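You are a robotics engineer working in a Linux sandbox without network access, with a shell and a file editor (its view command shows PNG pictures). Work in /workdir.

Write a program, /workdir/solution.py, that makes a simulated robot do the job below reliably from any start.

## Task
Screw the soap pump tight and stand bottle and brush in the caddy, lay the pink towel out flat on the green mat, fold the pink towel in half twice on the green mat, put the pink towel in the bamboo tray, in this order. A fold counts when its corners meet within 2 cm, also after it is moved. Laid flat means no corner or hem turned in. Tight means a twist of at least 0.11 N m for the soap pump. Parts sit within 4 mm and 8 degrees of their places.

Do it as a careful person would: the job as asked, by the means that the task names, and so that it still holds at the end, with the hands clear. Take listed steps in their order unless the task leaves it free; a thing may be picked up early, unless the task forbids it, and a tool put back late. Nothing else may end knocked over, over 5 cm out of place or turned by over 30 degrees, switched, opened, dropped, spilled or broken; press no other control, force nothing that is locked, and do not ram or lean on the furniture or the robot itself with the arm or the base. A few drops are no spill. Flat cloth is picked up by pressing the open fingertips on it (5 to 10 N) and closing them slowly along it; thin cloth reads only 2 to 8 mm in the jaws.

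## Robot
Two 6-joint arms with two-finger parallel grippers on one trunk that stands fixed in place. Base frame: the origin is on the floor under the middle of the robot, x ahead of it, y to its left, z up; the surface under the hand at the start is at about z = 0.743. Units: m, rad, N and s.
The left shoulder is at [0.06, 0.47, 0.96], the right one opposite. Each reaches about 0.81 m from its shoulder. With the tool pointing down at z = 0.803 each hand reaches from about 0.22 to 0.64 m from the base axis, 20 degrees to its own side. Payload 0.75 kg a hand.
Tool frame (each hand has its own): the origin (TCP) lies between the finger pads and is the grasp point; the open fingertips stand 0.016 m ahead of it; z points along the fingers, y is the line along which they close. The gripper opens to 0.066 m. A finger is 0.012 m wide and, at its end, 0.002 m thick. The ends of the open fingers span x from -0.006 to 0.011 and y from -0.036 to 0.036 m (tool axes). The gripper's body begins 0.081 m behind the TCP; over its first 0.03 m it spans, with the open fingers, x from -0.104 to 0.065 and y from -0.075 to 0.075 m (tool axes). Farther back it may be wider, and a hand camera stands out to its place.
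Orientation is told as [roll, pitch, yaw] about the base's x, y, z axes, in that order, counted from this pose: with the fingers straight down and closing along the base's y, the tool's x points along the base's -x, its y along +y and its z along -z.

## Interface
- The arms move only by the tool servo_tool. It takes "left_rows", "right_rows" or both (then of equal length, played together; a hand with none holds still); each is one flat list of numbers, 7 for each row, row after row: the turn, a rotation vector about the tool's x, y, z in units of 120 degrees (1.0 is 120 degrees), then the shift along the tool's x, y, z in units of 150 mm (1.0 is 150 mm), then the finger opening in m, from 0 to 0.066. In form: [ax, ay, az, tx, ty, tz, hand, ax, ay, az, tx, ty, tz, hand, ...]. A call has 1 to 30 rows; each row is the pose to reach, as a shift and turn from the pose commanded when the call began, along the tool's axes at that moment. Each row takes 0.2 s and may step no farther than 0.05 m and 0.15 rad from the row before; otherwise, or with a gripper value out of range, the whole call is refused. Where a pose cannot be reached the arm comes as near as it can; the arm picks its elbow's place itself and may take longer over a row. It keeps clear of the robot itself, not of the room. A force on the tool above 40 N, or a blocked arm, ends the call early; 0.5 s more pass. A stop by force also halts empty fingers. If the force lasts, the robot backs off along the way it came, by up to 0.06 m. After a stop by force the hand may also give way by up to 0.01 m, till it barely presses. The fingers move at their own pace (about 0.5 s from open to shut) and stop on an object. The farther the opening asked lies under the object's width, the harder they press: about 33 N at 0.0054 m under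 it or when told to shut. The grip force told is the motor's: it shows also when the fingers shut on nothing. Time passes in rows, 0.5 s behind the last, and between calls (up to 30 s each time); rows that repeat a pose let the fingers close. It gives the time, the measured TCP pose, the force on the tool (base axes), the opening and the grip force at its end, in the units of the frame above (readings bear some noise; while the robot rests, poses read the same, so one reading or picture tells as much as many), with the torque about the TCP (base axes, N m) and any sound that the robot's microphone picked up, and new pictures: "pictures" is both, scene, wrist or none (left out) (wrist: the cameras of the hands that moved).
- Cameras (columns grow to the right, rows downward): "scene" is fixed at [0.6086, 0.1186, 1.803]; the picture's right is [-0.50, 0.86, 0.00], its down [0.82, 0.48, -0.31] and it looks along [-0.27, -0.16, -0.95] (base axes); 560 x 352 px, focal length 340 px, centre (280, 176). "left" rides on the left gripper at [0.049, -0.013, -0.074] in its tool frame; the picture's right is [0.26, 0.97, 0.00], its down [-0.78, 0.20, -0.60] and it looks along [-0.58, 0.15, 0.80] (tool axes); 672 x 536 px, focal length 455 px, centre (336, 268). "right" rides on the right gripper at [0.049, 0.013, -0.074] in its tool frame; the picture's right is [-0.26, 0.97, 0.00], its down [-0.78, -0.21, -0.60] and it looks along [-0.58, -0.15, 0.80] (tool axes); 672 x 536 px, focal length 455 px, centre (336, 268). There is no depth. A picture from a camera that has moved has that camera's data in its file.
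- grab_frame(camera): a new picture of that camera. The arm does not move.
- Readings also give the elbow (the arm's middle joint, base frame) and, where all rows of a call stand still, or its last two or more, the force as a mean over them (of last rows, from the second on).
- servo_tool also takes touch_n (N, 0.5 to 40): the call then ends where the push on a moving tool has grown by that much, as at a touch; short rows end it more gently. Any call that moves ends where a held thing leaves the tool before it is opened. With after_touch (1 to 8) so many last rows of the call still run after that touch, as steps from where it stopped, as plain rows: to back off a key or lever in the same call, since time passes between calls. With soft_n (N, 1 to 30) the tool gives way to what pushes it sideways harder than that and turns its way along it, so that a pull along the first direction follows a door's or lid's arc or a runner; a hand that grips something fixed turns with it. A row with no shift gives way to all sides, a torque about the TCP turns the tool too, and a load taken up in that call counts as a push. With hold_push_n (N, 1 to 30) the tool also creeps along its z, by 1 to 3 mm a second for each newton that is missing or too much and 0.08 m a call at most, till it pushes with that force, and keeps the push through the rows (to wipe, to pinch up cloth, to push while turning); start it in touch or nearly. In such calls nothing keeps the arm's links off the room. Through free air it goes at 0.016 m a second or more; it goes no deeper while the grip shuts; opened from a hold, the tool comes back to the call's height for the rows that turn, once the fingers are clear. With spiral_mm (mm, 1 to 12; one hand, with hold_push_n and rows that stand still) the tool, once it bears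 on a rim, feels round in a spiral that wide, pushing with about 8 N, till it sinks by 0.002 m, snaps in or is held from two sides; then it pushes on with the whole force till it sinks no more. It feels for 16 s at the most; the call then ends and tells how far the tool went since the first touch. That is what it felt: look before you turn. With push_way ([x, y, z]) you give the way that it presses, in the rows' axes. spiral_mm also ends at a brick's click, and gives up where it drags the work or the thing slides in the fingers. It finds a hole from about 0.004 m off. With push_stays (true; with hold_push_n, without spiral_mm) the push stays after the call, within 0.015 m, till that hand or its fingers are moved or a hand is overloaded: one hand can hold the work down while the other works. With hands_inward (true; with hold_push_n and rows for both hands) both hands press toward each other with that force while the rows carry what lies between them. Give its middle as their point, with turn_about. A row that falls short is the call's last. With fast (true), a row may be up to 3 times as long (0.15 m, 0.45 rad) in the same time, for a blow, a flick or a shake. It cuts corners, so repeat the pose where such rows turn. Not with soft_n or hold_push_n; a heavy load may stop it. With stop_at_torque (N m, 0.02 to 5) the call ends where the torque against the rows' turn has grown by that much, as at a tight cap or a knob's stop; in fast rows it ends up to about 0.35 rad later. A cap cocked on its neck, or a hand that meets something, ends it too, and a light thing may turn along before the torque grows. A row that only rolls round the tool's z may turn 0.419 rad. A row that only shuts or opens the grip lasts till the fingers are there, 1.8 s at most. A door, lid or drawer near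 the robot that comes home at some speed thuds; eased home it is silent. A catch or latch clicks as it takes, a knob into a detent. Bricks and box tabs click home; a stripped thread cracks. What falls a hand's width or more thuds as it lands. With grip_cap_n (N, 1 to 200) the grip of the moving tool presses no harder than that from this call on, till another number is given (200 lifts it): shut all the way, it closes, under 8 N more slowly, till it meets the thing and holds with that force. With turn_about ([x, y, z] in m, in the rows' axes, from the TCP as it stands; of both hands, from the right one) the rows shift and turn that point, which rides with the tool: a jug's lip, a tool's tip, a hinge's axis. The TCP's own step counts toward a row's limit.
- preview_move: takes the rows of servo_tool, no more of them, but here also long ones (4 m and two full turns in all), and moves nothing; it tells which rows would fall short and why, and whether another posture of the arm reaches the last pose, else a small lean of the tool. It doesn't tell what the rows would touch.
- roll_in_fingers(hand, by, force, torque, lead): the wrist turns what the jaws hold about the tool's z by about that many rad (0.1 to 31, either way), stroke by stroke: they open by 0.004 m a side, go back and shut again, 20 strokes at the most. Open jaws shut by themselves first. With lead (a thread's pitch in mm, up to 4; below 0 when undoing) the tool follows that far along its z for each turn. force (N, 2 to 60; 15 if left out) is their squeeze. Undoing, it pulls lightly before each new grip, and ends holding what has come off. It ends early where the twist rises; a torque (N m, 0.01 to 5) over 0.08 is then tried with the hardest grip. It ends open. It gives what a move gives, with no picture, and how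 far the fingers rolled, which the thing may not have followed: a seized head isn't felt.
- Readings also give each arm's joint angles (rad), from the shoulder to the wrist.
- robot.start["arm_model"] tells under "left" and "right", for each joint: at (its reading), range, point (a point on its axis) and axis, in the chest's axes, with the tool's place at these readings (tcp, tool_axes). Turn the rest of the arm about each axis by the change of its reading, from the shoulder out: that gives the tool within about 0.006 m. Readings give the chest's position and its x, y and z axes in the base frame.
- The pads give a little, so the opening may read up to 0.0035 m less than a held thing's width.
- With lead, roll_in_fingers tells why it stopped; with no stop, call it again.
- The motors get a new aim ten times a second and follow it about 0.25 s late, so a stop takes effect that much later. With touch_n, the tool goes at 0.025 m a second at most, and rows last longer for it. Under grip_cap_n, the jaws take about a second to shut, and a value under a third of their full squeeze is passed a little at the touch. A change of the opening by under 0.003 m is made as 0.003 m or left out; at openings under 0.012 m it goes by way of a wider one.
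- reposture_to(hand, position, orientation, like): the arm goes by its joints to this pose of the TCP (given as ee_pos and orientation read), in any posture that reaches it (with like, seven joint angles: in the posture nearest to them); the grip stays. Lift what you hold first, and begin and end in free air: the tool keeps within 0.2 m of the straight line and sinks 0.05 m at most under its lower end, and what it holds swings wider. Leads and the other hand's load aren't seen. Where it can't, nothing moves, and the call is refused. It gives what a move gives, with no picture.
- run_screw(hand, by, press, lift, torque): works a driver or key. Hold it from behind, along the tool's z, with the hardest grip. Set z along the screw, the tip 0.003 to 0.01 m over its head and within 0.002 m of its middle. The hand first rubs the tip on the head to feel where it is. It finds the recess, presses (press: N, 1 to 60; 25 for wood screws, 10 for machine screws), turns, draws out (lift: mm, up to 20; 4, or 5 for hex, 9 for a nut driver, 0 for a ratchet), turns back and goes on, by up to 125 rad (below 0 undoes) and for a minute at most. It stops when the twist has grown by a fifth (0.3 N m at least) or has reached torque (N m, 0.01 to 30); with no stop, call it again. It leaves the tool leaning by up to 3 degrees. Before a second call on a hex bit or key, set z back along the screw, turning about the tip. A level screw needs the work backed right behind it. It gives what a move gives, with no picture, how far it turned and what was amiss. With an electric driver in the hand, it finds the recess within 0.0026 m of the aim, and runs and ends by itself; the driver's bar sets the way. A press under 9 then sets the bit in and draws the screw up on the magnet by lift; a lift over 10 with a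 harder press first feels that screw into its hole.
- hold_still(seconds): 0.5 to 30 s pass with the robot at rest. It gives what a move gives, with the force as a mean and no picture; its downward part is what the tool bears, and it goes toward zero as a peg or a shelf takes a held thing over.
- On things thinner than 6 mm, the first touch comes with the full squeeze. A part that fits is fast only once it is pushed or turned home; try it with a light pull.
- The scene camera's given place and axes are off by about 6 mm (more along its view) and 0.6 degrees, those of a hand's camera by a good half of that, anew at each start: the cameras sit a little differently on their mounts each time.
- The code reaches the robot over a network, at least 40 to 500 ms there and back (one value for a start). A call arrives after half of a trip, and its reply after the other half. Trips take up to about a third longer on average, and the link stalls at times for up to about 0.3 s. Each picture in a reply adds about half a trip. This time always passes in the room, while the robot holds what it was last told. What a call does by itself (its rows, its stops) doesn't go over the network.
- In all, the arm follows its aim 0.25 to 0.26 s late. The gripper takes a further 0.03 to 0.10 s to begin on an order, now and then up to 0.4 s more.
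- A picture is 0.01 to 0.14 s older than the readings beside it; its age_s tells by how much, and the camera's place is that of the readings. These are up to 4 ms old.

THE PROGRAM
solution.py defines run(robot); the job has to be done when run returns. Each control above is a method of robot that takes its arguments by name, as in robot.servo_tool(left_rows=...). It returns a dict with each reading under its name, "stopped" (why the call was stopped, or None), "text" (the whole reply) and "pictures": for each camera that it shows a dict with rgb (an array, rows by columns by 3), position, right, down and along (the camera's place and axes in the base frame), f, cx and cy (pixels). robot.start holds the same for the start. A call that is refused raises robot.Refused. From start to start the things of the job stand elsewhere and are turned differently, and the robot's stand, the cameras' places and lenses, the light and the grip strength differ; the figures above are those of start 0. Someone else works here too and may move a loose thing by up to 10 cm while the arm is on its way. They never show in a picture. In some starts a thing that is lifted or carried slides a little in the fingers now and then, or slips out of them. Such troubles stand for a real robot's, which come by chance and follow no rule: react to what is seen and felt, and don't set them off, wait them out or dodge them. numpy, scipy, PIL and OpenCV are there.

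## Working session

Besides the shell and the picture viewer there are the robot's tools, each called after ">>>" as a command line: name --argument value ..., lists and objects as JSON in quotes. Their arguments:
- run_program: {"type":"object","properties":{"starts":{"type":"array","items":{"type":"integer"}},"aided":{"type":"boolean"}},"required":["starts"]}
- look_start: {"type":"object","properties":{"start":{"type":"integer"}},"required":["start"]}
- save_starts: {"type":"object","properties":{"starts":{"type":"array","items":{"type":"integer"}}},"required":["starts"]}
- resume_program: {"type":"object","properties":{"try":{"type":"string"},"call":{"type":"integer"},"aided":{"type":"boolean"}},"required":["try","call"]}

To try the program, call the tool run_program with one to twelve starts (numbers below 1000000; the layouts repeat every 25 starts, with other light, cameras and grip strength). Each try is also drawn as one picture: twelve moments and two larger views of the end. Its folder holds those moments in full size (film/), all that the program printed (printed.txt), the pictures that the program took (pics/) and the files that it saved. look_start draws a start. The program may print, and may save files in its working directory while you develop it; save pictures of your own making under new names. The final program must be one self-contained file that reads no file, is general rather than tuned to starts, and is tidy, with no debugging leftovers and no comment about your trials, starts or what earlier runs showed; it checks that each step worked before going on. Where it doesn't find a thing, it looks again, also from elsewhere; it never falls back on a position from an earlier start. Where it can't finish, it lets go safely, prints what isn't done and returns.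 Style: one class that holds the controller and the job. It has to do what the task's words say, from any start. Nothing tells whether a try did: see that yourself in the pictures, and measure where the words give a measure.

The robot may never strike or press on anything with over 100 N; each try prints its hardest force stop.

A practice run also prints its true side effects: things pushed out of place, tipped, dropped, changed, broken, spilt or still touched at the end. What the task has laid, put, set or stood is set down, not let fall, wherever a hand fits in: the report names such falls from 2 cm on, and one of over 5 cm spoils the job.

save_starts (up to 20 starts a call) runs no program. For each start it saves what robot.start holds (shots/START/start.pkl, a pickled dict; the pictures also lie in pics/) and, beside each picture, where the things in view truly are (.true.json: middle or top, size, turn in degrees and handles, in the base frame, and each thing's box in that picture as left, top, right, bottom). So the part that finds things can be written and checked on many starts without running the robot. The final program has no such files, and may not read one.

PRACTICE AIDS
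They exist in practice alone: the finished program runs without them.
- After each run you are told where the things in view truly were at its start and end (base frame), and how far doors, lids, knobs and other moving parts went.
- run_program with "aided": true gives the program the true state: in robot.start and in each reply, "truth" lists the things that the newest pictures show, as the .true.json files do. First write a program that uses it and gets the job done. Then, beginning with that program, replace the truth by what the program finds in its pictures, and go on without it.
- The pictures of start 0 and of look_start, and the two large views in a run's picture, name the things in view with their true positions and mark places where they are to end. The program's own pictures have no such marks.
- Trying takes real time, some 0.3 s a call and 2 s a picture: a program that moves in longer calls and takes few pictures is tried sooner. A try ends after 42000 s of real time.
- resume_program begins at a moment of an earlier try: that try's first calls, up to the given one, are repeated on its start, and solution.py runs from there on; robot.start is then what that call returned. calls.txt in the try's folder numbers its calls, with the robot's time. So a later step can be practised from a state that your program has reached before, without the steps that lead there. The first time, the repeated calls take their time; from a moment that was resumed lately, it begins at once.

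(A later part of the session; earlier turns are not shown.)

```bash
cd /workdir/dev; cat src/a_head.py src/j_motion.py
```

```text
"""Screws the pump on the soap bottle, fills the caddy, then spreads, folds and stows the towel."""
from contextlib import suppress
from itertools import combinations
from types import SimpleNamespace

import cv2
import numpy as np
from scipy.ndimage import binary_fill_holes, gaussian_filter, gaussian_filter1d, map_coordinates
from scipy.optimize import least_squares
from scipy.spatial.transform import Rotation

STEPS = ("screw the soap pump tight", "stand the bottle in the caddy", "stand the brush in the caddy",
         "lay the towel out flat", "fold the towel twice", "put the towel in the tray")
HANDS = ("left", "right")
SIDE = {"left": 1.0, "right": -1.0}
UP = np.array([0.0, 0.0, 1.0])
DOWNWARD = np.diag([-1.0, 1.0, -1.0])
OPEN = 0.066
TIP = 0.0165                # fingertips ahead of the TCP
PAD_X = 0.0025              # middle of the pads along the tool's x
TABLE_Z, MAT_Z = 0.740, 0.743
MAT_HALF = np.array([0.185, 0.26])
TRAY_HALF = np.array([0.145, 0.105])
TOWEL = np.array([0.297, 0.435])
LAYER = 0.006               # thickness of the towel
INSET = 0.018               # of a grip from the corner of the towel
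FINGERTIP = np.array([0.0035, 0.0, TIP])
TIGHT = 0.21                # N m on the wrist: the twist that is asked for, and the joint's own friction
PRESS = 0.005               # aiming this far under a surface presses it with about 7 N
SAFE_Z = 0.94               # above everything on the table
PLATFORM_X, PLATFORM_Z = 0.175, 0.84
BASE_RADIUS = 0.1           # kept free round each shoulder
CELL = 0.002                # of the map of the table
GRID = np.stack(np.meshgrid(np.arange(0.17, 0.87, CELL), np.arange(-0.64, 0.46, CELL), 0.0, indexing="ij"), -1)[:, :, 0]

# Straight edges of a finger as the hand's camera sees them (tool axes, y counted from the pad).
FINGER_EDGES = np.array([[[-1.25, 0.0, 16.5], [-21.7, 5.67, -40.0]],
                         [[-1.25, 0.0, 16.5], [2.8, 0.0, 16.7]],
                         [[8.42, 2.24, 16.9], [16.0, 17.8, -20.0]]]) / 1000
# Joint angles from which a hand's camera sees several edges of the mat.
SURVEY_POSTURES = np.array([[1.0, -0.3, 2.3, 0.0, 0.5, 2.0], [0.3, 0.6, 0.8, 0.9, 1.6, 1.5],
                            [1.1, -0.3, 2.3, -0.8, 1.0, 0.0], [0.0, 0.5, 1.4, 0.6, 1.9, -1.1],
                            [0.1, -0.7, 2.5, 0.5, 0.7, -2.6]])
PARK_POSTURE = np.array([-0.5, -0.45, 1.95, 0.0, 1.55, 0.0])
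# Spots on the mat that suit the arms' reach: for the bottle, for whatever lies, and for small things that stand.
BOTTLE_SPOT, LYING_SPOT, STANDING_SPOT = np.array([[0.31, 0.03, MAT_Z], [0.35, 0.175, MAT_Z], [0.45, 0.11, MAT_Z]])


# ---------------------------------------------------------------- geometry

def turn(vector):
    return cv2.Rodrigues(np.asarray(vector, float))[0]


def turn_of(matrix):
    return Rotation.from_matrix(matrix).as_rotvec()


def turn_between(first, second):
    axis = np.cross(first, second)
    return unit(axis) * np.arctan2(norm(axis), first @ second)


def resampled(rows, count):
    """So many rows in even steps along these, without the first."""
    times = np.linspace(0, len(rows) - 1, count + 1)[1:]
    return np.array([np.interp(times, np.arange(len(rows)), column) for column in rows.T]).T


def about_z(angle):
    c, s = np.cos(angle), np.sin(angle)
    return np.array([[c, -s, 0], [s, c, 0], [0, 0, 1]])


def about_y(angle):
    c, s = np.cos(angle), np.sin(angle)
    return np.array([[c, 0, s], [0, 1, 0], [-s, 0, c]])


def norm(vector):
    return np.linalg.norm(vector, axis=-1)


def unit(vector):
    return vector / (norm(vector)[..., None] + 1e-12)


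def wrap(angle, period=2 * np.pi):
    return (angle + period / 2) % period - period / 2


def heading(vector):
    return np.arctan2(vector[1], vector[0])


def level(angle):
    return np.array([np.cos(angle), np.sin(angle), 0.0])


def at_height(point, z):
    return np.array([point[0], point[1], z])


def tool_axes(yaw, lean=0.0, toward=None):
    """Fingers down and turned by yaw, then swung by lean toward a heading (default: the yaw)."""
    toward = yaw if toward is None else toward
    return turn(lean * level(toward - np.pi / 2)) @ about_z(yaw) @ DOWNWARD


def leanings(yaw, out, most):
    """Tool axes that face along a heading or against it, each after its cost. They lean outward, or along the heading."""
    return [(lean + 20 * flip + 0.1 * k, tool_axes(yaw + flip * np.pi, np.radians(lean), toward))
            for lean in range(0, most, 4) for flip in (0, 1) for k, toward in enumerate((out, yaw, yaw + np.pi))]


def arm_links(model, chest):
    """Link lengths and joint senses of an arm, from the robot's own description."""
    points, axes, angles = np.array(model["point"]), np.array(model["axis"]), np.array(model["at"])
    upper, fore, hand = points[3] - points[1], points[5] - points[3], model["tcp"] - points[5]
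    sense = np.sign([axes[0, 2], 1, 1, axes[4] @ fore, 1, axes[6] @ hand])
    bend = np.arctan2(upper @ level(angles[0] * sense[0]), upper[2]) - angles[1]
    return SimpleNamespace(shoulder=points[1] + chest, upper=norm(upper), bend=bend, fore=norm(fore),
                           hand=norm(hand), sense=sense, limits=np.delete(model["range"], 2, 0))


def arm_points(links, joints):
    """Elbow, wrist, TCP and tool axes at these joint angles."""
    a = joints * links.sense
    waist = about_z(a[0])
    elbow = links.shoulder + links.upper * (waist @ about_y(a[1] + links.bend))[:, 2]
    forearm = waist @ about_y(a[1] + a[2])
    wrist = elbow + links.fore * forearm[:, 2]
    axes = forearm @ about_z(a[3]) @ about_y(a[4]) @ about_z(a[5])
    return elbow, wrist, wrist + links.hand * axes[:, 2], axes


def forward(links, joints):
    return arm_points(links, joints)[2:]


def inverse(links, position, axes, near, margin=0.0):
    """The joint angles nearest to `near` that give this pose; None where there are none."""
    reach = position - links.hand * axes[:, 2] - links.shoulder
    radius, span = np.hypot(reach[0], reach[1]), norm(reach)
    cosine = (links.upper ** 2 + span ** 2 - links.fore ** 2) / (2 * links.upper * span)
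    if abs(cosine) > 1:
        return None
    upper = np.arctan2(radius, reach[2]) - np.arccos(cosine)
    fore = np.arctan2(radius - links.upper * np.sin(upper), reach[2] - links.upper * np.cos(upper))
    rest = (about_z(heading(reach)) @ about_y(fore)).T @ axes
    options = []
    for flip in (1, -1):
        roll = np.arctan2(flip * rest[1, 2], flip * rest[0, 2])
        pitch = flip * np.arccos(np.clip(rest[2, 2], -1, 1))
        spin = heading(((about_z(roll) @ about_y(pitch)).T @ rest)[:, 0])
        joints = links.sense * [heading(reach), upper - links.bend, fore - upper + links.bend, roll, pitch, spin]
        if np.all(joints > links.limits[:, 0] + margin) and np.all(joints < links.limits[:, 1] - margin):
            options.append(joints)
    return min(options, key=lambda joints: norm(joints - near), default=None)


def sag_and_friction(links, joints):
    """How far each soft joint hangs from its command, and half the width of its friction band."""
    elbow, wrist, tcp, _ = arm_points(links, joints)
    out = level(joints[0] * links.sense[0])
    r_elbow, r_wrist, r_tcp = ((point - links.shoulder) @ out for point in (elbow, wrist, tcp))
    on_shoulder = 7.6 * r_elbow + 7.6 * r_wrist + 3.9 * r_tcp
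    on_elbow = 7.6 * (r_wrist - r_elbow) + 3.9 * (r_tcp - r_elbow)
    sag = np.array([0, 3.4 * on_shoulder, 1.5 * on_elbow, 0, 0, 0])
    band = np.array([3, 3 + 2.2 * abs(on_shoulder), 5 + 2 * abs(on_elbow), 4, 6, 4])
    return sag / 1000, band / 1000


# ---------------------------------------------------------------- pictures

def project(view, points):
    local = (points - view.position) @ view.axes
    return local[..., :2] / np.maximum(local[..., 2:], 1e-3) * view.f + view.centre


def rays(view, pixels):
    flat = (np.asarray(pixels, float) - view.centre) / view.f
    return np.concatenate([flat, np.ones(flat.shape[:-1] + (1,))], -1) @ view.axes.T


def on_plane(view, pixels, z):
    ray = rays(view, pixels)
    return view.position + ray * ((z - view.position[2]) / np.minimum(ray[..., 2:], -1e-3))


def shifted(view, change):
    """The view with its camera moved and turned by a small change (base axes)."""
    return SimpleNamespace(**{**vars(view), "position": view.position + change[:3],
                              "axes": turn(change[3:6]) @ view.axes})


def sample(image, pixels):
    where = [pixels[..., 1], pixels[..., 0]]
    if image.ndim == 2:
        return map_coordinates(image, where, order=1, mode="nearest")
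    return np.stack([map_coordinates(plane, where, order=1, mode="nearest") for plane in np.moveaxis(image, 2, 0)], -1)


def within(image, pixels, border=2):
    return np.all((pixels >= border) & (pixels <= np.array(image.shape[1::-1]) - 1 - border), axis=-1)


def colours(rgb, white=1.0, blur=0.8):
    """Brightness, redness and blueness (both as logarithms against green) of a picture."""
    image = (cv2.GaussianBlur(rgb.astype(np.float32), (0, 0), blur) + 2) / np.float32(white)
    return image[..., 1], np.log(image[..., 0] / image[..., 1]), np.log(image[..., 2] / image[..., 1])


def opened(mask, size):
    return cv2.morphologyEx(mask.astype(np.uint8), cv2.MORPH_OPEN, np.ones((size, size), np.uint8))


def blobs(mask, least):
    """The connected parts of a mask with at least so many pixels, the largest first."""
    count, labels, stats, _ = cv2.connectedComponentsWithStats(mask.astype(np.uint8))
    order = sorted(range(1, count), key=lambda k: -stats[k, cv2.CC_STAT_AREA])
    return [labels == k for k in order if stats[k, cv2.CC_STAT_AREA] >= least]


def outline(mask):
    contours = cv2.findContours(mask.astype(np.uint8), cv2.RETR_EXTERNAL, cv2.CHAIN_APPROX_NONE)[0]
    return max(contours, key=len)[:, 0].astype(float)


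def peak_places(profiles):
    """For each row, where its highest value lies, to a fraction of a sample."""
    best = np.clip(np.argmax(profiles, 1), 1, profiles.shape[1] - 2)
    before, top, after = (profiles[np.arange(len(best)), best + k] for k in (-1, 0, 1))
    return best + np.clip(0.5 * (before - after) / np.minimum(before - 2 * top + after, -1e-9), -1, 1)


def green_mask(rgb):
    bright, red, blue = colours(rgb, blur=1.0)
    return opened((red + blue < -0.28) & (red < -0.08) & (red > -0.55) & (blue < -0.04) & (bright > 28), 5)


def mat_border(rgb, reach):
    """Pixels on the border between the green mat and the table, and the table's colour there."""
    image = cv2.GaussianBlur(rgb.astype(np.float32), (0, 0), 1.0) + 2
    steps = np.linspace(-reach, reach, 21)
    pixels, table = [np.zeros((0, 2))], [np.zeros((0, 3))]
    for part in blobs(green_mask(rgb), 1500):
        border = gaussian_filter1d(outline(part), 3, axis=0, mode="wrap")
        normal = unit(np.roll(border, -3, 0) - np.roll(border, 3, 0))[::5, ::-1] * [-1, 1]
        lines = border[::5, None] + normal[:, None] * steps[:, None]
        seen = sample(image, lines)
        inner, outer = seen[:, :3, 0].mean(1), seen[:, -4:].mean(1)
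        good = within(rgb, lines).all(1) & (outer[:, 0] > 1.6 * inner) & (outer.max(1) < 1.3 * outer.min(1))
        place = (peak_places(np.gradient(seen[..., 0], axis=1)) - 10) * reach / 10
        pixels.append((border[::5] + normal * place[:, None])[good])
        table.append(outer[good])
    return np.vstack(pixels), np.vstack(table)


def mat_corners(mat):
    flat = np.array([[-1, -1], [1, -1], [1, 1], [-1, 1]]) * MAT_HALF @ about_z(mat[2])[:2, :2].T + mat[:2]
    return np.c_[flat, np.full(4, MAT_Z)]


def border_misfit(view, pixels, mat):
    """Distance in pixels from each border pixel to the nearest edge of the mat."""
    corners = mat_corners(mat) - view.position
    planes = np.cross(corners, np.roll(corners, -1, 0))
    misfit = rays(view, pixels) @ (planes / norm((planes @ view.axes)[:, :2])[:, None]).T * view.f
    return misfit[np.arange(len(misfit)), np.argmin(np.abs(misfit), 1)]


def finger_edges(opening):
    edges = FINGER_EDGES + [0, opening / 2, 0]
    return np.vstack([edges, edges * [1, -1, 1]])


def fit_mount(camera, image):
    """Corrects a hand camera's place in the tool frame from the open fingers' outline in a picture."""
    edges, change = finger_edges(OPEN), np.zeros(6)
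    which = np.repeat(np.arange(6), [40, 8, 40] * 2)
    along = np.concatenate([np.linspace(0.1, 1, 40), np.linspace(0.3, 1.6, 8), np.linspace(0.1, 1, 40)] * 2)
    points = edges[which, 0] + (edges[which, 1] - edges[which, 0]) * along[:, None]
    inside = np.array([[0.004, sign * (OPEN / 2 + 0.003), -0.005] for sign in np.repeat([1, -1], 3)])

    def lines(view):
        ends = project(view, edges)
        normal = unit(ends[:, 1] - ends[:, 0])[:, ::-1] * [-1, 1]
        return ends[:, 0], normal * np.sign(np.sum((ends[:, 0] - project(view, inside)) * normal, 1))[:, None]

    for reach in (50, 20, 6, 3):
        view = shifted(camera, change)
        steps = np.arange(-reach, reach + 0.1, 0.5)
        start, normal = project(view, points), lines(view)[1][which]
        across = start[:, None] + normal[:, None] * steps[:, None]
        seen = sample(image, across)
        rise = np.gradient(np.log(seen + 10) if reach > 6 else seen, axis=1)
        good = within(image, start, 8) & (seen[:, -1] > 1.3 * seen.min(1))
        found = start + normal * (peak_places(rise) * 0.5 - reach)[:, None]

        def misfit(x):
            origin, outward = lines(shifted(camera, x))
            distance = np.sum((found - origin[which]) * outward[which], 1)
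            return np.r_[distance[good], x / ([0.006] * 3 + [0.008] * 3)]

        change = least_squares(misfit, change, loss="soft_l1" if reach > 6 else "cauchy",
                               f_scale=max(reach / 20, 0.5), x_scale=0.002).x
    return shifted(camera, change)


class Job:
    """The controller of both arms, and the steps of the job."""

    def __init__(self, robot):
        self.robot = robot
        self.reading = robot.start
        self.arm = {hand: self.describe_arm(hand) for hand in HANDS}
        self.white = {}
        self.scene_error = np.zeros(6)
        self.mat = None
        self.things = {}
        self.held = None
        self.cargo = None
        self.retrying = False
        self.laid_by = -1
        self.steps_done = 0

    def describe_arm(self, hand):
        start, side = self.robot.start, SIDE[hand]
        links = arm_links(start["arm_model"][hand], np.array(start["chest position"]))
        joints = np.delete(start[hand + "_joint angles"], 2)
        right, along = unit(np.array([0.2558 * side, 0.9667, 0])), unit(np.array([-0.577, 0.1526 * side, 0.8024]))
        picture = start["pictures"][hand]
        camera = SimpleNamespace(position=np.array([0.0485, -0.013 * side, -0.074]),
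                                 axes=np.c_[right, np.cross(along, right), along], f=picture["f"],
                                 centre=np.array([picture["cx"], picture["cy"]]) - 0.5)
        return SimpleNamespace(links=links, camera=camera, offset=np.zeros(6), goal=joints, command=joints,
< truncated lines 338-373 >
...ing(point - self.arm[hand].links.shoulder)

    def within_reach(self, hand, position, axes):
        links = self.arm[hand].links
        slack = links.upper + links.fore - norm(position - links.hand * axes[:, 2] - links.shoulder)
        return slack > 0.015 and self.solve(hand, position, axes) is not None

    # ------------------------------------------------------------ moving

    def line(self, hand, position, axes=None, step=0.035, start=None):
        """Joint angles along a straight line to a pose."""
        joints = self.arm[hand].goal if start is None else start
        origin, first = forward(self.arm[hand].links, joints)
        swing = np.zeros(3) if axes is None else turn_of(axes @ first.T)
        count = 1 + int(max(norm(position - origin) / step, norm(swing) / (3.5 * step)))
        path = []
        for share in np.arange(1, count + 1) / count:
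            joints = self.solve(hand, origin + share * (position - origin), turn(share * swing) @ first, joints, 0.06)
            if joints is None:
                raise RuntimeError(f"the {hand} hand cannot reach {np.round(position, 3)}")
            path.append(joints)
        return path

    def arc(self, hand, joints, step=0.04, start=None):
        """Joint angles along a straight line in joint space."""
        first = self.arm[hand].goal if start is None else start
        poses = [forward(self.arm[hand].links, first + share * (joints - first)) for share in np.linspace(0, 1, 9)]
        pace = max(max(norm(b[0] - a[0]) / step, norm(turn_of(b[1] @ a[1].T)) / (3.4 * step))
                   for a, b in zip(poses, poses[1:]))
        count = 1 + int(max(8 * pace, np.abs(joints - first).max() / 0.25))
        return list(first + np.arange(1, count + 1)[:, None] / count * (joints - first))

    def commands(self, hand, path):
        """The joint commands that make the sagging, sticking joints follow a path."""
        arm = self.arm[hand]
        previous, way, result = self.joints(hand), arm.way, []
        for joints in path:
            way = np.clip(way + (joints - previous) / 0.004, -1, 1)
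            sag, band = sag_and_friction(arm.links, joints)
            bias = arm.bias[0] * (1 - way) / 2 + arm.bias[1] * (1 + way) / 2
            result.append(np.clip(joints - arm.offset - sag + way * band - bias,
                                  arm.links.limits[:, 0] + 0.01, arm.links.limits[:, 1] - 0.01))
            previous = joints
        arm.way = way
        return result

    def follow(self, paths, openings=None, free=True, **options):
        """Plays joint paths of one or both hands together. Returns why the robot stopped, if it did."""
        count = max(len(path) for path in paths.values())
        tracks = {}
        for hand, path in paths.items():
            arm = self.arm[hand]
            path = list(path) + [path[-1]] * (count - len(path))
            wanted = np.broadcast_to((openings or {}).get(hand, arm.opening), count)
            tracks[hand] = np.c_[[arm.command] + self.commands(hand, path), np.r_[wanted[0], wanted]]
            arm.goal, arm.opening = path[-1], float(wanted[-1])
        stopped = self.play(tracks, **options)
        for hand in paths:
            arm = self.arm[hand]
            if stopped or "hold_push_n" in options or "soft_n" in options:
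                arm.goal = self.joints(hand)
            elif free:
                error = np.clip(self.joints(hand) - arm.goal, -0.03, 0.03) * (np.abs(arm.way) == 1)
                arm.bias = np.clip(arm.bias + error * np.where([arm.way < 0, arm.way > 0], 1.0, 0.4), -0.05, 0.05)
        return stopped

    def play(self, tracks, turn_limit=0.145, **options):
        """Sends tracks of joint commands and openings, split into steps and calls that the robot accepts."""
        pieces = 1
        for hand, track in tracks.items():
            poses = [forward(self.arm[hand].links, row[:6]) for row in track]
            pieces = np.maximum(pieces, [1 + int(max(norm(b[0] - a[0]) / 0.048, norm(turn_of(b[1] @ a[1].T)) / turn_limit))
                                         for a, b in zip(poses, poses[1:])])
        times = np.concatenate([k + np.arange(1, n + 1) / n for k, n in enumerate(pieces)])
        for first in range(0, len(times), 30):
            sent, rows = {}, {}
            for hand, track in tracks.items():
                arm = self.arm[hand]
                sent[hand] = np.array([np.interp(times[first:first + 30], np.arange(len(track)), column)
                                       for column in track.T]).T
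                origin, frame = forward(arm.links, arm.command)
                rows[hand + "_rows"] = []
                for row in sent[hand]:
                    position, axes = forward(arm.links, row[:6])
                    rows[hand + "_rows"] += np.r_[turn_of(frame.T @ axes) / np.radians(120),
                                                  (position - origin) @ frame / 0.15, np.clip(row[6], 0, OPEN)].tolist()
            self.reading = self.robot.servo_tool(**rows, **options)
            stopped = self.reading["stopped"] or ("out of reach" if "out of reach" in self.reading["text"] else None)
            for hand in tracks:
                self.track_command(hand, sent[hand][:, :6], stopped, options)
            if stopped:
                return stopped
        return None

    def track_command(self, hand, sent, stopped, options):
        """Works out what the arm is now commanded to, also where a call ended early or gave way."""
        arm = self.arm[hand]
        yielded = "hold_push_n" in options or "soft_n" in options
        if not stopped and not yielded:
            arm.command = sent[-1]
            return
        joints = self.read_joints(hand)
        neutral = joints - sag_and_friction(arm.links, joints)[0]
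        command = sent[-1]
        if stopped:
            track = np.vstack([arm.command, sent])
            dense = np.vstack([np.linspace(a, b, 20) for a, b in zip(track, track[1:])])
            command = dense[np.argmin(norm((dense - neutral) * [1, 1, 1, 0.3, 0.3, 0.3]))]
        if yielded:
            position, axes = forward(arm.links, neutral)
            position = position + axes[:, 2] * (0.009 + options.get("hold_push_n", 0) / 1400)
            estimate = inverse(arm.links, position, forward(arm.links, command)[1], command, -0.1)
            command = neutral if estimate is None else estimate
        arm.command, arm.way, arm.bias, arm.sure = command, np.zeros(6), arm.bias - arm.bias.mean(0), False

    def resync(self, hand):
        """In free air, makes the arm's command exactly what the controller takes it to be."""
        arm = self.arm[hand]
        position, axes = forward(arm.links, arm.command)
        try:
            self.reading = self.robot.reposture_to(
                hand=hand, position=position.tolist(), like=np.insert(arm.command, 2, 0).tolist(),
                orientation=Rotation.from_matrix(axes @ DOWNWARD).as_euler("xyz").tolist())
        except self.robot.Refused:
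            return
        arm.bias, arm.sure = arm.bias - arm.bias.mean(0), True

    def move(self, hand, position, axes=None, opening=None, step=0.035, **options):
        return self.follow({hand: self.line(hand, position, axes, step)},
                           None if opening is None else {hand: opening}, **options)

    def swing(self, hand, position, axes, opening=None):
        """Goes to a pose through free air by the shortest way of the joints."""
        joints = self.posture(hand, position, axes)
        for _ in range(2):
            stopped = self.follow({hand: self.arc(hand, joints)}, None if opening is None else {hand: opening})
            if self.arm[hand].sure:
                break
            self.resync(hand)
        return stopped

    def travel(self, hand, position, axes, opening=None):
        """Goes to a pose over the top of whatever stands on the table."""
        here, frame = self.goal(hand)
        if norm((position - here)[:2]) < 0.03 and norm(turn_of(axes @ frame.T)) < 0.3 and self.arm[hand].sure:
            return self.move(hand, position, axes, opening)
        if here[2] < SAFE_Z - 0.01:
            self.move(hand, self.pulled_in(hand, at_height(here, SAFE_Z), frame), step=0.045)
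        self.swing(hand, self.pulled_in(hand, at_height(position, max(position[2], SAFE_Z)), axes), axes, opening)
        if position[2] < SAFE_Z:
            self.move(hand, position)

    def pulled_in(self, hand, position, axes):
        """A position, brought nearer to the shoulder if it is out of reach."""
        for pull in np.arange(0, 0.15, 0.005):
            nearer = position - pull * level(self.outward(hand, position))
            if self.within_reach(hand, nearer, axes):
                return nearer
        return position

    def settle(self, hand, sideways=0.001, upright=0.003, tries=6):
        """Nudges the command until the tool really stands at its goal."""
        for _ in range(tries):
            error = self.pose(hand)[0] - self.goal(hand)[0]
            if norm(error[:2]) < sideways and abs(error[2]) < upright:
                return
            self.follow({hand: [self.arm[hand].goal]})

    def set_fingers(self, hand, opening, rows=3, **options):
        """Moves the fingers and leaves the arm's command as it is."""
        arm = self.arm[hand]
        arm.opening = opening
        self.play({hand: np.tile(np.r_[arm.command, opening], (rows + 1, 1))}, **options)
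        if "hold_push_n" in options:
            arm.goal = self.joints(hand)
        return self.width(hand)

    def roll(self, hand, angle, pace=0.38, **options):
        """Turns only the last joint, clockwise as the hand sees it. Returns the angle turned, and any stop."""
        arm = self.arm[hand]
        sense, before = arm.links.sense[5], self.read_joints(hand)[5]
        track = np.tile(np.r_[arm.command, arm.opening], (2 + int(abs(angle) / pace), 1))
        track[:, 5] += np.linspace(0, angle * sense, len(track))
        stopped = self.play({hand: track}, 0.41, **options)
        arm.goal = np.r_[arm.goal[:5], self.joints(hand)[5]]
        return (self.read_joints(hand)[5] - before) * sense, stopped

    def roll_room(self, hand):
        """How far the last joint can still be turned back (negative) and on."""
        arm = self.arm[hand]
        return np.sort((arm.links.limits[5] + [0.12, -0.12] - arm.command[5]) * arm.links.sense[5])

    def park(self, *hands):
        for _ in range(2):
            if not self.follow({hand: self.arc(hand, PARK_POSTURE) for hand in hands}):
                return
            for hand in hands:
                self.resync(hand)

    # ------------------------------------------------------------ cameras

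    def hand_view(self, hand, joints):
        camera = self.arm[hand].camera
        position, axes = forward(self.arm[hand].links, joints)
        return SimpleNamespace(position=position + axes @ camera.position, axes=axes @ camera.axes,
                               f=camera.f, centre=camera.centre, name=hand)

    def look(self, name):
        """A new picture with its camera's corrected place."""
        reply = self.robot.grab_frame(camera=name)
        self.reading = {**self.reading, **reply}
        picture = reply["pictures"][name]
        if name == "scene":
            view = SimpleNamespace(position=np.array(picture["position"]), f=picture["f"], name=name,
                                   axes=np.c_[picture["right"], picture["down"], picture["along"]],
                                   centre=np.array([picture["cx"], picture["cy"]]) - 0.5)
            view = shifted(view, self.scene_error)
        else:
            view = self.hand_view(name, self.joints(name))
            view.opening, view.mount = self.width(name), self.arm[name].camera
        view.rgb, view.white = picture["rgb"], self.white.get(name)
        return view

    def calibrate(self):
        """Finds the mat, the cameras' true places and the joints' zero errors from the mat's edges."""
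        for hand in HANDS:
            self.resync(hand)
        self.follow({hand: self.line(hand, at_height(self.goal(hand)[0], 1.05)) for hand in HANDS},
                    dict.fromkeys(HANDS, OPEN))
        shots = {hand: [] for hand in HANDS}
        for posture in SURVEY_POSTURES:
            self.follow({hand: self.arc(hand, posture) + [posture] for hand in HANDS})
            for hand in HANDS:
                rgb = self.look(hand).rgb
                shots[hand].append((self.read_joints(hand), rgb, *mat_border(rgb, 5)))
        self.park(*HANDS)
        scene = self.look("scene")
        border, table = mat_border(scene.rgb, 3)
        if len(border) < 30:
            raise RuntimeError("the green mat is not in view")
        self.white["scene"] = np.median(table, 0)
        for hand in HANDS:
            table = np.vstack([shot[3] for shot in shots[hand]])
            self.white[hand] = np.median(table, 0)
            mean = np.mean([shot[1][..., 1] for shot in shots[hand]], 0, dtype=np.float32)
            self.arm[hand].camera = fit_mount(self.arm[hand].camera, cv2.GaussianBlur(mean, (0, 0), 1))
        self.fit_arms(shots, scene, border)

    def fit_arms(self, shots, scene, border):
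        flat = on_plane(scene, border, MAT_Z)[:, :2]
        middle, size, angle = cv2.minAreaRect(flat.astype(np.float32))
        first = np.r_[middle, wrap(np.radians(angle) + (size[0] > size[1]) * np.pi / 2, np.pi)]
        cameras = {hand: self.arm[hand].camera for hand in HANDS}
        spread = np.r_[[0.05] * 3, [0.008] * 3, [0.01] * 3,
                       ([0.02, 0.008, 0.008, 0.03, 0.03, 0.04] + [0.0003] * 3 + [0.002] * 3) * 2]

        def misfit(x):
            mat = first + x[:3]
            parts = [x / spread * 3, border_misfit(shifted(scene, x[3:9]), border, mat)]
            for hand, own in zip(HANDS, x[9:].reshape(2, 12)):
                self.arm[hand].camera = shifted(cameras[hand], own[6:])
                parts += [border_misfit(self.hand_view(hand, joints + own[:6]), pixels[::2], mat)
                          for joints, _, pixels, _ in shots[hand]]
            return np.concatenate(parts)

        def robust(x, scale):
            values = misfit(x)
            seen = values[len(x):]
            return np.r_[values[:len(x)], np.sign(seen) * scale * np.sqrt(np.log1p((seen / scale) ** 2))]

        x = np.zeros(len(spread))
        for scale in (20, 5, 1.5):
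            x = least_squares(robust, x, args=(scale,), x_scale=spread, max_nfev=12).x
        if np.median(np.abs(misfit(x))) > 1.5:
            raise RuntimeError("the cameras do not agree on where the mat is")
        self.mat, self.scene_error = first + x[:3], x[3:9]
        for hand, own in zip(HANDS, x[9:].reshape(2, 12)):
            self.arm[hand].offset = own[:6]
            self.arm[hand].goal = self.arm[hand].goal + own[:6]
```

```bash
cd /workdir/dev; sed -n 300,310p src/a_head.py; sed -n 1,50p src/j_motion.py; cat src/z_run.py
```

```text
        def misfit(x):
            origin, outward = lines(shifted(camera, x))
            distance = np.sum((found - origin[which]) * outward[which], 1)
            return np.r_[distance[good], x / ([0.006] * 3 + [0.008] * 3)]

        change = least_squares(misfit, change, loss="soft_l1" if reach > 6 else "cauchy",
                               f_scale=max(reach / 20, 0.5), x_scale=0.002).x
    return shifted(camera, change)


class Job:
    """The controller of both arms, and the steps of the job."""

    def __init__(self, robot):
        self.robot = robot
        self.reading = robot.start
        self.arm = {hand: self.describe_arm(hand) for hand in HANDS}
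        self.white = {}
        self.scene_error = np.zeros(6)
        self.mat = None
        self.things = {}
        self.held = None
        self.cargo = None
        self.retrying = False
        self.laid_by = -1
        self.steps_done = 0

    def describe_arm(self, hand):
        start, side = self.robot.start, SIDE[hand]
        links = arm_links(start["arm_model"][hand], np.array(start["chest position"]))
        joints = np.delete(start[hand + "_joint angles"], 2)
        right, along = unit(np.array([0.2558 * side, 0.9667, 0])), unit(np.array([-0.577, 0.1526 * side, 0.8024]))
        picture = start["pictures"][hand]
        camera = SimpleNamespace(position=np.array([0.0485, -0.013 * side, -0.074]),
                                 axes=np.c_[right, np.cross(along, right), along], f=picture["f"],
                                 centre=np.array([picture["cx"], picture["cy"]]) - 0.5)
        return SimpleNamespace(links=links, camera=camera, offset=np.zeros(6), goal=joints, command=joints,
                               way=np.zeros(6), bias=np.zeros((2, 6)), sure=False, opening=start[hand + "_grip_width"])

    # ------------------------------------------------------------ where the arms are

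    def read_joints(self, hand):
        """Joint angles as the motors tell them, refined by the more finely resolved pose reading."""
        rough = np.delete(self.reading[hand + "_joint angles"], 2)
        axes = Rotation.from_euler("xyz", self.reading[hand + "_orientation"]).as_matrix() @ DOWNWARD
        fine = inverse(self.arm[hand].links, np.array(self.reading[hand + "_ee_pos"]), axes, rough, -0.1)
        return fine if fine is not None and np.abs(fine - rough).max() < 0.006 else rough

    def joints(self, hand):
        return self.read_joints(hand) + self.arm[hand].offset

    def pose(self, hand):
        return forward(self.arm[hand].links, self.joints(hand))

    def goal(self, hand):
        return forward(self.arm[hand].links, self.arm[hand].goal)

    def width(self, hand):
        return self.reading[hand + "_grip_width"]



def run(robot):
    Job(robot).work()
```

```bash
cd /workdir/dev; cat src/m_things.py
```

```text
    # ------------------------------------------------------------ finding the small things

    def drawn(self, view, *shapes):
        """The part of a picture that these things cover, with a margin."""
        parts = [placed(self.things[shape.name], part) for shape in shapes if shape.name in self.things
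                 for part in shape.parts + shape.bulk]
        return cv2.dilate(silhouette(view, parts).view(np.uint8), np.ones((7, 7), np.uint8)) > 0

    def notice(self, view, shape, track=False):
        """Notes where a thing rests, if a picture shows it. Tracking, its last pose is tried first."""
        last, pose, quality = self.things.get(shape.name), None, 0
        hidden = self.drawn(view, *[CADDY] * (shape is PUMP))
        if track:
            pose, quality = fit_outline(view, shape, last, CLOSE_BY, hidden)
            pose = at_height(pose[0], last[0][2]), pose[1]
        if quality < (0.4 if track and not stands(last) and shape is not PUMP else 0.75):
            pose = find(view, shape, self.mat, hidden, self.retrying)
            if pose is not None and shape in (PUMP, DISPENSER) and stands(pose) and view.name != "scene":
                pose = pose[0], facing_nozzle(view, pose[0] + (shape is DISPENSER) * SCREWED)
        if pose is not None:
            self.things[shape.name] = pose
        self.seen(shape, pose, quality)
        return pose is not None

    def middle(self, shape):
        return placed(self.things[shape.name], shape.middle)

    def locate(self, shape):
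        """Looks for a thing where it was last, then with the scene camera, then all over the table."""
        def close_look(spot):
            distance = norm((spot - self.arm["left"].links.shoulder)[:2])
            return self.notice(self.watch("left", spot, 0.3, np.clip(2 * distance - 0.45, 0, 0.4)), shape, shape is FILLED)

        if shape.name in self.things and close_look(self.middle(shape)):
            return
        self.park("left")
        if self.notice(self.look("scene"), shape) and close_look(self.middle(shape)):
            return
        for x, y in ((0.3, 0.4), (0.47, 0.4), (0.64, 0.4), (0.64, 0.22), (0.47, 0.22), (0.3, 0.22), (0.3, 0.03), (0.47, 0.03)):
            if close_look(np.array([x, y, TABLE_Z + 0.03])) and close_look(self.middle(shape)):
                return
        raise RuntimeError(f"the {shape.name} was not found")

    # ------------------------------------------------------------ taking, carrying and setting down

    def columns(self, but):
        """Upright cylinders (x, y, top, radius) that hold the small things, except one."""
        return np.array([[*placed(pose, np.array(middle)) + radius * UP, radius] for name, pose in self.things.items()
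                         if SHAPES[name] is not but for middle, radius in SHAPES[name].columns]).reshape(-1, 4)

    def has_room(self, position, axes, opening, shape, margin, hand="left"):
        """Whether a hand can come to a pose from above without touching anything but a thing."""
        if not all(self.within_reach(hand, position + rise * UP, axes) for rise in (0, 0.035)):
            return False
        points, columns = placed((position, axes), gripper_points(opening)), self.columns(shape)
        beside = norm(points[:, None, :2] - columns[:, :2]) - columns[:, 3]
        platform = np.maximum(points[:, 0] - PLATFORM_X, points[:, 2] - PLATFORM_Z)
        own_base = norm((points - self.arm[hand].links.shoulder)[:, :2]) - BASE_RADIUS
        return (np.all(np.maximum(beside, 2 * (points[:, 2:] - columns[:, 2])) > margin)
                and min(platform.min(), own_base.min()) > margin
                and points[:, 2].min() > ground_height(self.mat, position) + 0.001)

    def upright_grips(self, shape, feet, grip, opening):
        """Tool poses with one common lean that hold a round thing standing at each of several places."""
        for margin in (0.014, 0.007, 0.0):
            for lean in np.radians(sorted(range(-32, 53, 4), key=lambda lean: abs(lean - 1))):
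                poses = []
                for foot in feet:
                    frames = (tool_axes(self.outward("left", foot) + spin, lean)
                              for spin in np.radians(sorted(range(-135, 136, 15), key=abs)))
                    options = ((foot + grip[0] * UP - axes @ [PAD_X, 0, grip[1]], axes) for axes in frames)
                    poses.append(next((pose for pose in options if self.has_room(*pose, opening, shape, margin)), None))
                if all(poses):
                    return poses
        raise RuntimeError(f"there is no room to hold the {shape.name}")

    def collar_grip(self, shape, pose, height):
        """A tool pose over the pump's collar, with the nozzle between the fingers."""
        out = self.outward("left", pose[0])
        for _, axes in leanings(out + wrap(heading(pose[1][:, 0]) - out, np.pi), out, 30):
            if stands(pose) and self.has_room(pose[0] + height * UP, axes, 0.055, shape, 0.002):
                return pose[0] + height * UP, axes
        raise RuntimeError(f"there is no room to hold the {shape.name}")

    def waist_grip(self, shape, pose):
        """A tool pose that holds a lying thing across its waist."""
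        waist, along = placed(pose, shape.waist[0] * UP), heading(pose[1][:, 2])
        options = sorted(((cost + 1.5 * abs(off), axes)
                          for off in ((0, -15, 15, -30, 30, -75, 75) if shape is PUMP else (0, -12, 12))
                          for cost, axes in leanings(along + np.radians(off), self.outward("left", waist), 45)),
                         key=lambda option: option[0])
        for margin in (0.008, 0.0):
            for _, axes in options:
                for rise in np.arange(0, 0.26 * shape.waist[1], 0.003):
                    position = waist + rise * UP - axes @ [PAD_X, 0, 0.007]
                    if not stands(pose) and self.has_room(position, axes, shape.waist[1] + 0.017, shape, margin):
                        return position, axes
        raise RuntimeError(f"there is no room to hold the {shape.name}")

    def take(self, shape, plan, opening, force, hover):
        """Grips a thing with the left hand as a plan for its pose says, following it if it is moved meanwhile."""
        for _ in range(5):
            first = self.things[shape.name]
            spot, frame = plan(first)
            self.travel("left", self.pulled_in("left", spot - hover * frame[:, 2] + 0.012 * frame[:, 0], frame), frame, opening)
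            for _ in range(2):
                if not self.notice(self.look("left"), shape, track=True):
                    self.locate(shape)
                    break
                if not alike(first, self.things[shape.name], 0.007, 0.25):
                    break
                swing = about_z(heading((self.things[shape.name][1] @ first[1].T)[:, 0]))
                position, axes = self.middle(shape) + swing @ (spot - placed(first, shape.middle)), swing @ frame
                self.move("left", position - 0.8 * hover * axes[:, 2], axes)
            else:
                return self.close_on(shape, position, axes, force)
        raise RuntimeError(f"the {shape.name} could not be approached")

    def close_on(self, shape, position, axes, force):
        """The last stretch of a grip, corrected by a look between the fingers."""
        expected = self.things[shape.name]
        stopped = self.move("left", position, axes, step=0.012)
        pose, quality = fit_outline(self.look("left"), shape, expected, CLOSE_BY, reach=0.005)
        self.seen(shape, pose, quality)
        if stopped or (quality < 0.4 and stands(expected)):
            raise RuntimeError(f"the {shape.name} is not between the fingers")
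        if quality < 0.4:
            pose = expected
        shift = placed(pose, shape.middle) - placed(expected, shape.middle)
        self.move("left", position + np.clip(shift, [-0.01, -0.01, 0], 0.01))
        self.settle("left", 0.0012, 0.002, 4)
        origin, frame = in_frame(self.pose("left"), pose)
        width = self.set_fingers("left", 0.0, 7, grip_cap_n=force)
        self.say("grip", shape.name, mm(width), mm(origin))
        if abs(width - (shape.width if stands(pose) else shape.waist[1])) > 0.005:
            raise RuntimeError(f"the {shape.name} could not be gripped")
        self.held = origin - np.array([0, origin[1] - frame[1, 2] * (origin @ frame[:, 2]), 0]), frame
        self.cargo, self.things[shape.name] = shape, pose

    def foot(self):
        return placed(self.pose("left"), self.held[0])

    def check_hold(self):
        shape = self.cargo
        self.things[shape.name] = compose(self.pose("left"), self.held)
        if self.width("left") < shape.width - 0.008:
            self.cargo = None
            raise RuntimeError(f"the {shape.name} slipped from the fingers")

    def turned_like(self, axes):
        """The left tool's axes, turned about the vertical to face the way these do."""
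        first = self.goal("left")[1]
        return about_z(heading((axes @ first.T)[:, 0])) @ first

    def carry(self, position, axes):
        """Carries the held thing to above a tool pose, by the way on which it can stay lowest."""
        shape, (start, first) = self.cargo, self.goal("left")
        columns, swing = self.columns(shape), heading((axes @ first.T)[:, 0])
        spin = self.spin("left") + swing - wrap(self.outward("left", position) - self.outward("left", start))
        swing += wrap(spin) - spin
        body = placed(compose((start, first), self.held), np.vstack(shape.parts + shape.bulk))
        under, radius = start[2] - body[:, 2].min(), norm((body - self.foot())[:, :2]).max()
        shares = np.linspace(0, 1, 2 + int(max(norm(position - start) / 0.022, abs(swing) / 0.12)))
        frames = [about_z(share * swing) @ first for share in shares]
        aside = np.cross(unit(at_height(position - start, 0)), UP)
        options = []
        for bow in np.linspace(-0.16, 0.16, 9):
            points = start + shares[:, None] * (position - start) + bow * np.sin(np.pi * shares)[:, None] * aside
            feet = points + [frame @ self.held[0] for frame in frames]
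            near = norm(feet[:, None, :2] - columns[:, :2]) < columns[:, 3] + radius + 0.02
            floor = np.where(near, columns[:, 2], MAT_Z).max(1, initial=MAT_Z) + 0.015 + under
            floor[-1] = max(floor[-1], position[2])
            points[:, 2] = (floor - 0.02 * np.maximum(np.abs(np.subtract.outer(*[np.arange(len(floor))] * 2)) - 1, 0)).max(1)
            fine = all(self.has_room(point, frame, shape.width, shape, 0.004) for point, frame in zip(points[1:-1], frames[1:-1]))
            options.append((points[:, 2].mean() + 0.05 * abs(bow) + (not fine), points))
        cost, points = min(options, key=lambda option: option[0])
        if cost > 1.5:
            points = options[4][1]
            points[:, 2] = np.maximum(points[:, 2], columns[:, 2].max() + 0.015 + under)
        path = []
        for point, frame in zip(points, frames):
            path += self.line("left", self.pulled_in("left", point, frame), frame, 0.033, path[-1] if path else None)
        stopped = self.follow({"left": path})
        self.check_hold()
        if stopped:
            raise RuntimeError(f"the way of the {shape.name} was blocked")

    def put_down(self, foot, axes=None):
        """Carries the held thing's foot to a spot of the mat and sets it down there."""
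        here, first = self.goal("left")
        if axes is None:
            swing = self.outward("left", foot) - self.outward("left", here) - self.spin("left")
            frames = [about_z(swing + extra) @ first for extra in np.radians(sorted(range(-135, 136, 15), key=abs))]
            axes = next((frame for frame in frames
                         if self.has_room(foot - frame @ self.held[0], frame, OPEN, self.cargo, 0.005)), frames[0])
        self.carry(foot - axes @ self.held[0], axes)
        self.set_down(foot - axes @ self.held[0])

    def set_down(self, position):
        """Lowers what the left hand holds until it rests, and lets go."""
        shape = self.cargo
        self.move("left", position + 0.008 * UP, step=0.01)
        self.settle("left", 0.003, 0.002, 2)
        self.check_hold()
        self.move("left", position - 0.001 * UP, step=0.003, free=False)
        self.things[shape.name] = compose((position, self.goal("left")[1]), self.held)
        self.let_go()

    def let_go(self):
        """Opens the left hand and draws it back from what stands between its fingers."""
        self.cargo = None
        self.set_fingers("left", min(OPEN, max(self.arm["left"].opening, self.width("left") + 0.022)), 4)
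        here, axes = self.goal("left")
        if here[2] < SAFE_Z:
            self.move("left", self.pulled_in("left", here - 0.07 * axes[:, 2], axes), step=0.02)

    def recover(self):
        """After a step has failed: sets down what is held, and gets both hands clear."""
        if self.cargo:
            upright = stands(self.things[self.cargo.name])
            self.resync("left")
            with suppress(RuntimeError):
                self.put_down(standing_spot(self.cargo) if upright else LYING_SPOT + lying_height(self.cargo) * UP)
        self.let_go()
        if self.goal("right")[0][2] < SAFE_Z:
            self.release_bottle()

    # ------------------------------------------------------------ fitting one thing into another

    def sight(self, base, mouth):
        """Measures the held thing and another in one picture. Returns the offset from its foot to a spot of the other."""
        shape, view = self.cargo, self.look("left")
        self.check_hold()
        pose, quality = fit_outline(view, shape, self.things[shape.name], IN_HAND, reach=0.005)
        self.seen(shape, pose, quality, self.things[shape.name])
        if quality > 0.6:
            self.things[shape.name], self.held = pose, in_frame(self.pose("left"), pose)
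        hidden = self.drawn(view, *(other for other in SHAPES.values() if other not in (base, CADDY)))
        origin, axes = self.things[base.name]
        origin = at_height(origin, max(origin[2], ground_height(self.mat, origin) - 0.0007))
        pose, quality = fit_outline(view, base, (origin, axes), CLOSE_BY * [1, 1, 0.5, 1, 1, 0.3], hidden)
        self.seen(base, pose, quality, self.things[base.name])
        if quality > 0.3:
            self.things[base.name] = pose
        elif base is FILLED:
            quality = fit_outline(view, DISPENSER, self.in_hole(DISPENSER, base), CLOSE_BY / 2, self.drawn(view, shape), 0.004)[1] / 2
        return placed(self.things[base.name], mouth) - self.foot(), quality

    def press_down(self, distance):
        """Lowers the left hand in short steps straight over its spot, until it has gone so far or bears on something."""
        spot = self.goal("left")[0]
        aim = spot.copy()
        for height in np.arange(0.004, distance + 0.008, 0.004):
            aim[2] = spot[2] - height
            stopped = self.move("left", aim, step=0.0021, free=False)
            drift = self.pose("left")[0] - at_height(spot, aim[2])
            if stopped or drift[2] > 0.006:
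                return
            aim -= np.clip(0.5 * drift, -0.0008, 0.0008)

    def seat(self, base, mouth, axes, depth, play, aside=0.0):
        """Brings the held thing's foot over an opening of another thing and lowers it in by a depth."""
        def aim(offset):
            frame = self.goal("left")[1]
            frame = turn(turn_between((frame @ self.held[1])[:, 2], UP)) @ frame
            return placed(self.things[base.name], mouth) + offset - frame @ self.held[0], frame

        axes = self.turned_like(axes)
        self.carry(placed(self.things[base.name], mouth) + 0.025 * UP + aside * axes[:, 0] - axes @ self.held[0], axes)
        self.set_fingers("left", 0.0, 4)
        if self.sight(base, mouth)[1] < 0.3:
            raise RuntimeError(f"the {base.name} is not where it was")
        for nudge in ([0, 0, 0], [0, 0, 0], [1, 0, 0], [-1, 0, 0], [0, 1, 0], [0, -1, 0]):
            self.move("left", *aim(0.014 * UP), step=0.02)
            self.sight(base, mouth)
            self.move("left", *aim(0.005 * UP + play * axes @ nudge), step=0.005)
            self.settle("left", 0.0006, 0.003, 6)
            self.say("settled", mm(self.pose("left")[0] - self.goal("left")[0])); self.truth_line(self.cargo, base)
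            self.press_down(depth + 0.005)
            sunk = self.sight(base, mouth)[0]
            self.say("sunk", mm(sunk)); self.truth_line(self.cargo, base)
            if sunk[2] > 0.3 * depth:
                return
        raise RuntimeError(f"the {self.cargo.name} does not go into its place")

    # ------------------------------------------------------------ the pump, the bottle and the brush

    def fetch_bottle(self):
        """Stands the bottle on the mat, where both hands reach it."""
        def grips(pose):
            return self.upright_grips(BOTTLE, [pose[0], BOTTLE_SPOT], (0.06, 0.0), OPEN)

        self.take(BOTTLE, lambda pose: grips(pose)[0], OPEN, 25, 0.085)
        self.put_down(BOTTLE_SPOT)

    def lay_outward(self, shape):
        """Moves a lying thing to the mat, with its top pointing away from the left shoulder as far as the wrist can turn it."""
        self.take(shape, lambda pose: self.waist_grip(shape, pose), shape.waist[1] + 0.017, 15 if shape is PUMP else 25, 0.07)
        facing = heading(-self.unleaned("left")[:, 0])
        spin = np.clip(wrap(facing - heading(self.things[shape.name][1][:, 2])), -2.5, 2.5)
        axes = about_z(self.outward("left", LYING_SPOT) + spin - facing) @ self.goal("left")[1]
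        foot = LYING_SPOT - shape.waist[0] * axes @ self.held[1][:, 2]
        self.put_down(at_height(foot, MAT_Z + lying_height(shape)), axes)

    def stand_up(self, shape):
        """Takes a lying thing with the hand leaning back, and swings it upright."""
        pose, spot = self.things[shape.name], standing_spot(shape)
        axes = tool_axes(heading(pose[1][:, 2]), np.radians(-38))
        position = placed(pose, shape.waist[0] * UP) - axes @ [PAD_X, 0, 0.008]
        self.travel("left", position - 1.3 * shape.waist[1] * axes[:, 2], axes, min(shape.waist[1] + 0.019, OPEN))
        self.close_on(shape, position, axes, 10 if shape is PUMP else 25)
        frame = tool_axes(self.outward("left", spot), np.radians(50))
        body = placed(self.held, np.vstack(shape.parts + shape.bulk))
        end = at_height(spot - frame @ self.held[0], MAT_Z - (body @ frame.T)[:, 2].min())
        path = self.line("left", position + 0.03 * UP)
        self.follow({"left": path + self.line("left", end + 0.025 * UP, frame, start=path[-1])})
        self.set_down(end)

    def set_upright(self, shape):
        """Finds a thing, and stands it on the mat if it lies."""
        for _ in range(5):
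            self.locate(shape)
            pose = self.things[shape.name]
            if stands(pose):
                return
            aside = wrap(heading(pose[1][:, 2]) - self.outward("left", LYING_SPOT))
            if abs(aside) < 0.3 and norm((placed(pose, shape.waist[0] * UP) - LYING_SPOT)[:2]) < 0.025:
                self.stand_up(shape)
            else:
                self.lay_outward(shape)
        raise RuntimeError(f"the {shape.name} does not come to stand")

    def hold_bottle(self, shape):
        """The right hand grips the bottle from the side. It looks for it, unless the left hand holds it by its pump."""
        pose = self.things[shape.name]
        axes = tool_axes(self.outward("right", pose[0]) + 0.35, np.radians(85))
        grip = 0.066 * UP - axes @ [PAD_X, 0, 0.004]
        self.travel("right", pose[0] + grip - 0.08 * axes[:, 2] + 0.005 * UP, axes, OPEN)
        for back in (0.04, 0.0):
            if shape is BOTTLE:
                pose, quality = fit_outline(self.look("right"), shape, pose, CLOSE_BY * [1, 1, 1.5, 3, 3, 1], reach=0.012)
                self.seen(shape, pose, quality, self.things[shape.name])
                if quality < 0.35:
                    raise RuntimeError("the soap bottle is not where it was")
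            self.move("right", pose[0] + grip - back * axes[:, 2], step=0.012)
        self.settle("right", tries=3)
        if abs(self.set_fingers("right", 0.0, 7, grip_cap_n=25) - BOTTLE.width) > 0.005:
            raise RuntimeError("the soap bottle could not be held")

    def release_bottle(self):
        self.set_fingers("right", OPEN)
        here, axes = self.goal("right")
        self.move("right", here - 0.08 * axes[:, 2], step=0.02)
        self.move("right", at_height(self.goal("right")[0], SAFE_Z))
        self.park("right")

    def put_on_pump(self):
        """Brings the bottle and the pump to the mat, and seats the pump on the bottle's neck."""
        self.set_upright(BOTTLE)
        if norm((self.things[BOTTLE.name][0] - BOTTLE_SPOT)[:2]) > 0.02:
            self.fetch_bottle()
        self.set_upright(PUMP)
        self.take(PUMP, lambda pose: self.collar_grip(PUMP, pose, COLLAR_GRIP), 0.055, 30, 0.065)
        self.hold_bottle(BOTTLE)
        yaw = self.outward("left", BOTTLE_SPOT) + 0.5
        self.seat(BOTTLE, NECK - 0.0019 * level(yaw) @ self.things[BOTTLE.name][1], tool_axes(yaw), 0.0065, 0.0012)
        del self.things[PUMP.name]
        self.things[DISPENSER.name] = self.things.pop(BOTTLE.name)

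    def take_dispenser(self):
        self.take(DISPENSER, lambda pose: self.collar_grip(DISPENSER, pose, SCREWED[2] + COLLAR_GRIP), 0.055, 30, 0.06)

    def regrip_collar(self, spot, back):
        """Opens the left hand, turns it back by an angle, and takes the collar anew with the fingers upright."""
        position = at_height(spot, self.pose("left")[0][2])
        self.set_fingers("left", OPEN)
        self.move("left", position, self.unleaned("left"))
        self.roll("left", -back)
        if not self.arm["left"].sure:
            self.resync("left")
        self.move("left", position, self.unleaned("left"))
        self.settle("left", 0.0012, 0.002, 3)
        if abs(self.set_fingers("left", 0.0, 6, grip_cap_n=30) - PUMP.width) > 0.005:
            raise RuntimeError("the soap pump could not be gripped")
        self.move("left", position - 0.003 * UP, free=False)

    def twist(self):
        """The torque with which the pump resists being turned on."""
        if self.width("left") < PUMP.width - 0.005:
            raise RuntimeError("the soap pump slipped from the fingers")
        axes = forward(self.arm["left"].links, self.read_joints("left"))[1]
        self.say("twist %.2f" % (-axes[:, 2] @ self.reading["left_ft_torque"]), mm(self.pose("left")[0]), mm(self.width("left")), "room %.2f" % self.roll_room("left")[1], (self.reading["stopped"] or "")[:70]); self.truth_line(PUMP, BOTTLE)
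        return -axes[:, 2] @ self.reading["left_ft_torque"]

    def tighten(self, spot):
        """Screws the seated pump tight: in long strokes while it runs freely, then in small steps until it resists.

        The hand goes back by half turns, which keep the nozzle between its fingers."""
        if norm(self.goal("left")[1][:2, 2]) > 0.05:
            self.regrip_collar(spot, 0.0)
        free_steps = 0
        for _ in range(50):
            if self.roll_room("left")[1] < 0.15 + 0.5 * (free_steps > 0):
                self.regrip_collar(spot, np.pi)
                free_steps = min(free_steps, 0)
            if free_steps > 0:
                stopped = self.roll("left", self.roll_room("left")[1] - 0.6, 0.2, stop_at_torque=0.12)[1]
                free_steps = -3 if stopped else 0
            else:
                self.roll("left", 0.15)
            twist = self.twist()
            if twist > TIGHT:
                return
            free_steps += twist < TIGHT / 2
        raise RuntimeError("the soap pump does not get tight")

    def screw_on_pump(self):
        if DISPENSER.name in self.things:
            self.set_upright(DISPENSER)
            self.take_dispenser()
            self.cargo = None
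            self.hold_bottle(DISPENSER)
        else:
            self.put_on_pump()
            self.cargo = None
        self.state("on")
        self.tighten(self.foot())
        self.let_go()
        self.release_bottle()

    def in_hole(self, shape, caddy):
        return placed(self.things[caddy.name], HOLES[shape.name] - 0.026 * UP), np.eye(3)

    def stand_in_caddy(self, shape, caddy):
        def grips(pose):
            return self.upright_grips(shape, [pose[0], self.in_hole(shape, caddy)[0] + 0.002 * UP], (0.055, 0.006), 0.05)

        self.locate(caddy)
        self.set_upright(shape)
        if shape is BRUSH:
            self.take(shape, lambda pose: grips(pose)[0], 0.05, 25, 0.06)
            axes = grips(self.things[shape.name])[1][1]
        else:
            self.take_dispenser()
            out = self.outward("left", self.in_hole(shape, caddy)[0])
            axes = tool_axes(out + wrap(heading(self.things[caddy.name][1][:, 1]) - out, np.pi))
        self.seat(caddy, HOLES[shape.name], axes, 0.026, 0.003, 0.03)
        self.let_go()
        place = self.in_hole(shape, caddy)
        pose, quality = fit_outline(self.look("left"), shape, place, CLOSE_BY)
        self.seen(shape, pose, quality, place)
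        if quality < 0.5 or norm(pose[0] - place[0]) > 0.012:
            raise RuntimeError(f"the {shape.name} does not stand in the caddy")

    def fill_caddy(self):
        scene = self.look("scene")
        for shape in (CADDY, BOTTLE, BRUSH, PUMP):
            self.notice(scene, shape)
        self.persist(self.recover, self.screw_on_pump)
        self.steps_done = 1
        self.state("tight")
        self.persist(self.recover, self.stand_in_caddy, DISPENSER, CADDY)
        self.steps_done = 2
        del self.things[DISPENSER.name]
        self.things[FILLED.name] = self.things.pop(CADDY.name)
        self.persist(self.recover, self.stand_in_caddy, BRUSH, FILLED)
        self.rise("left")
```

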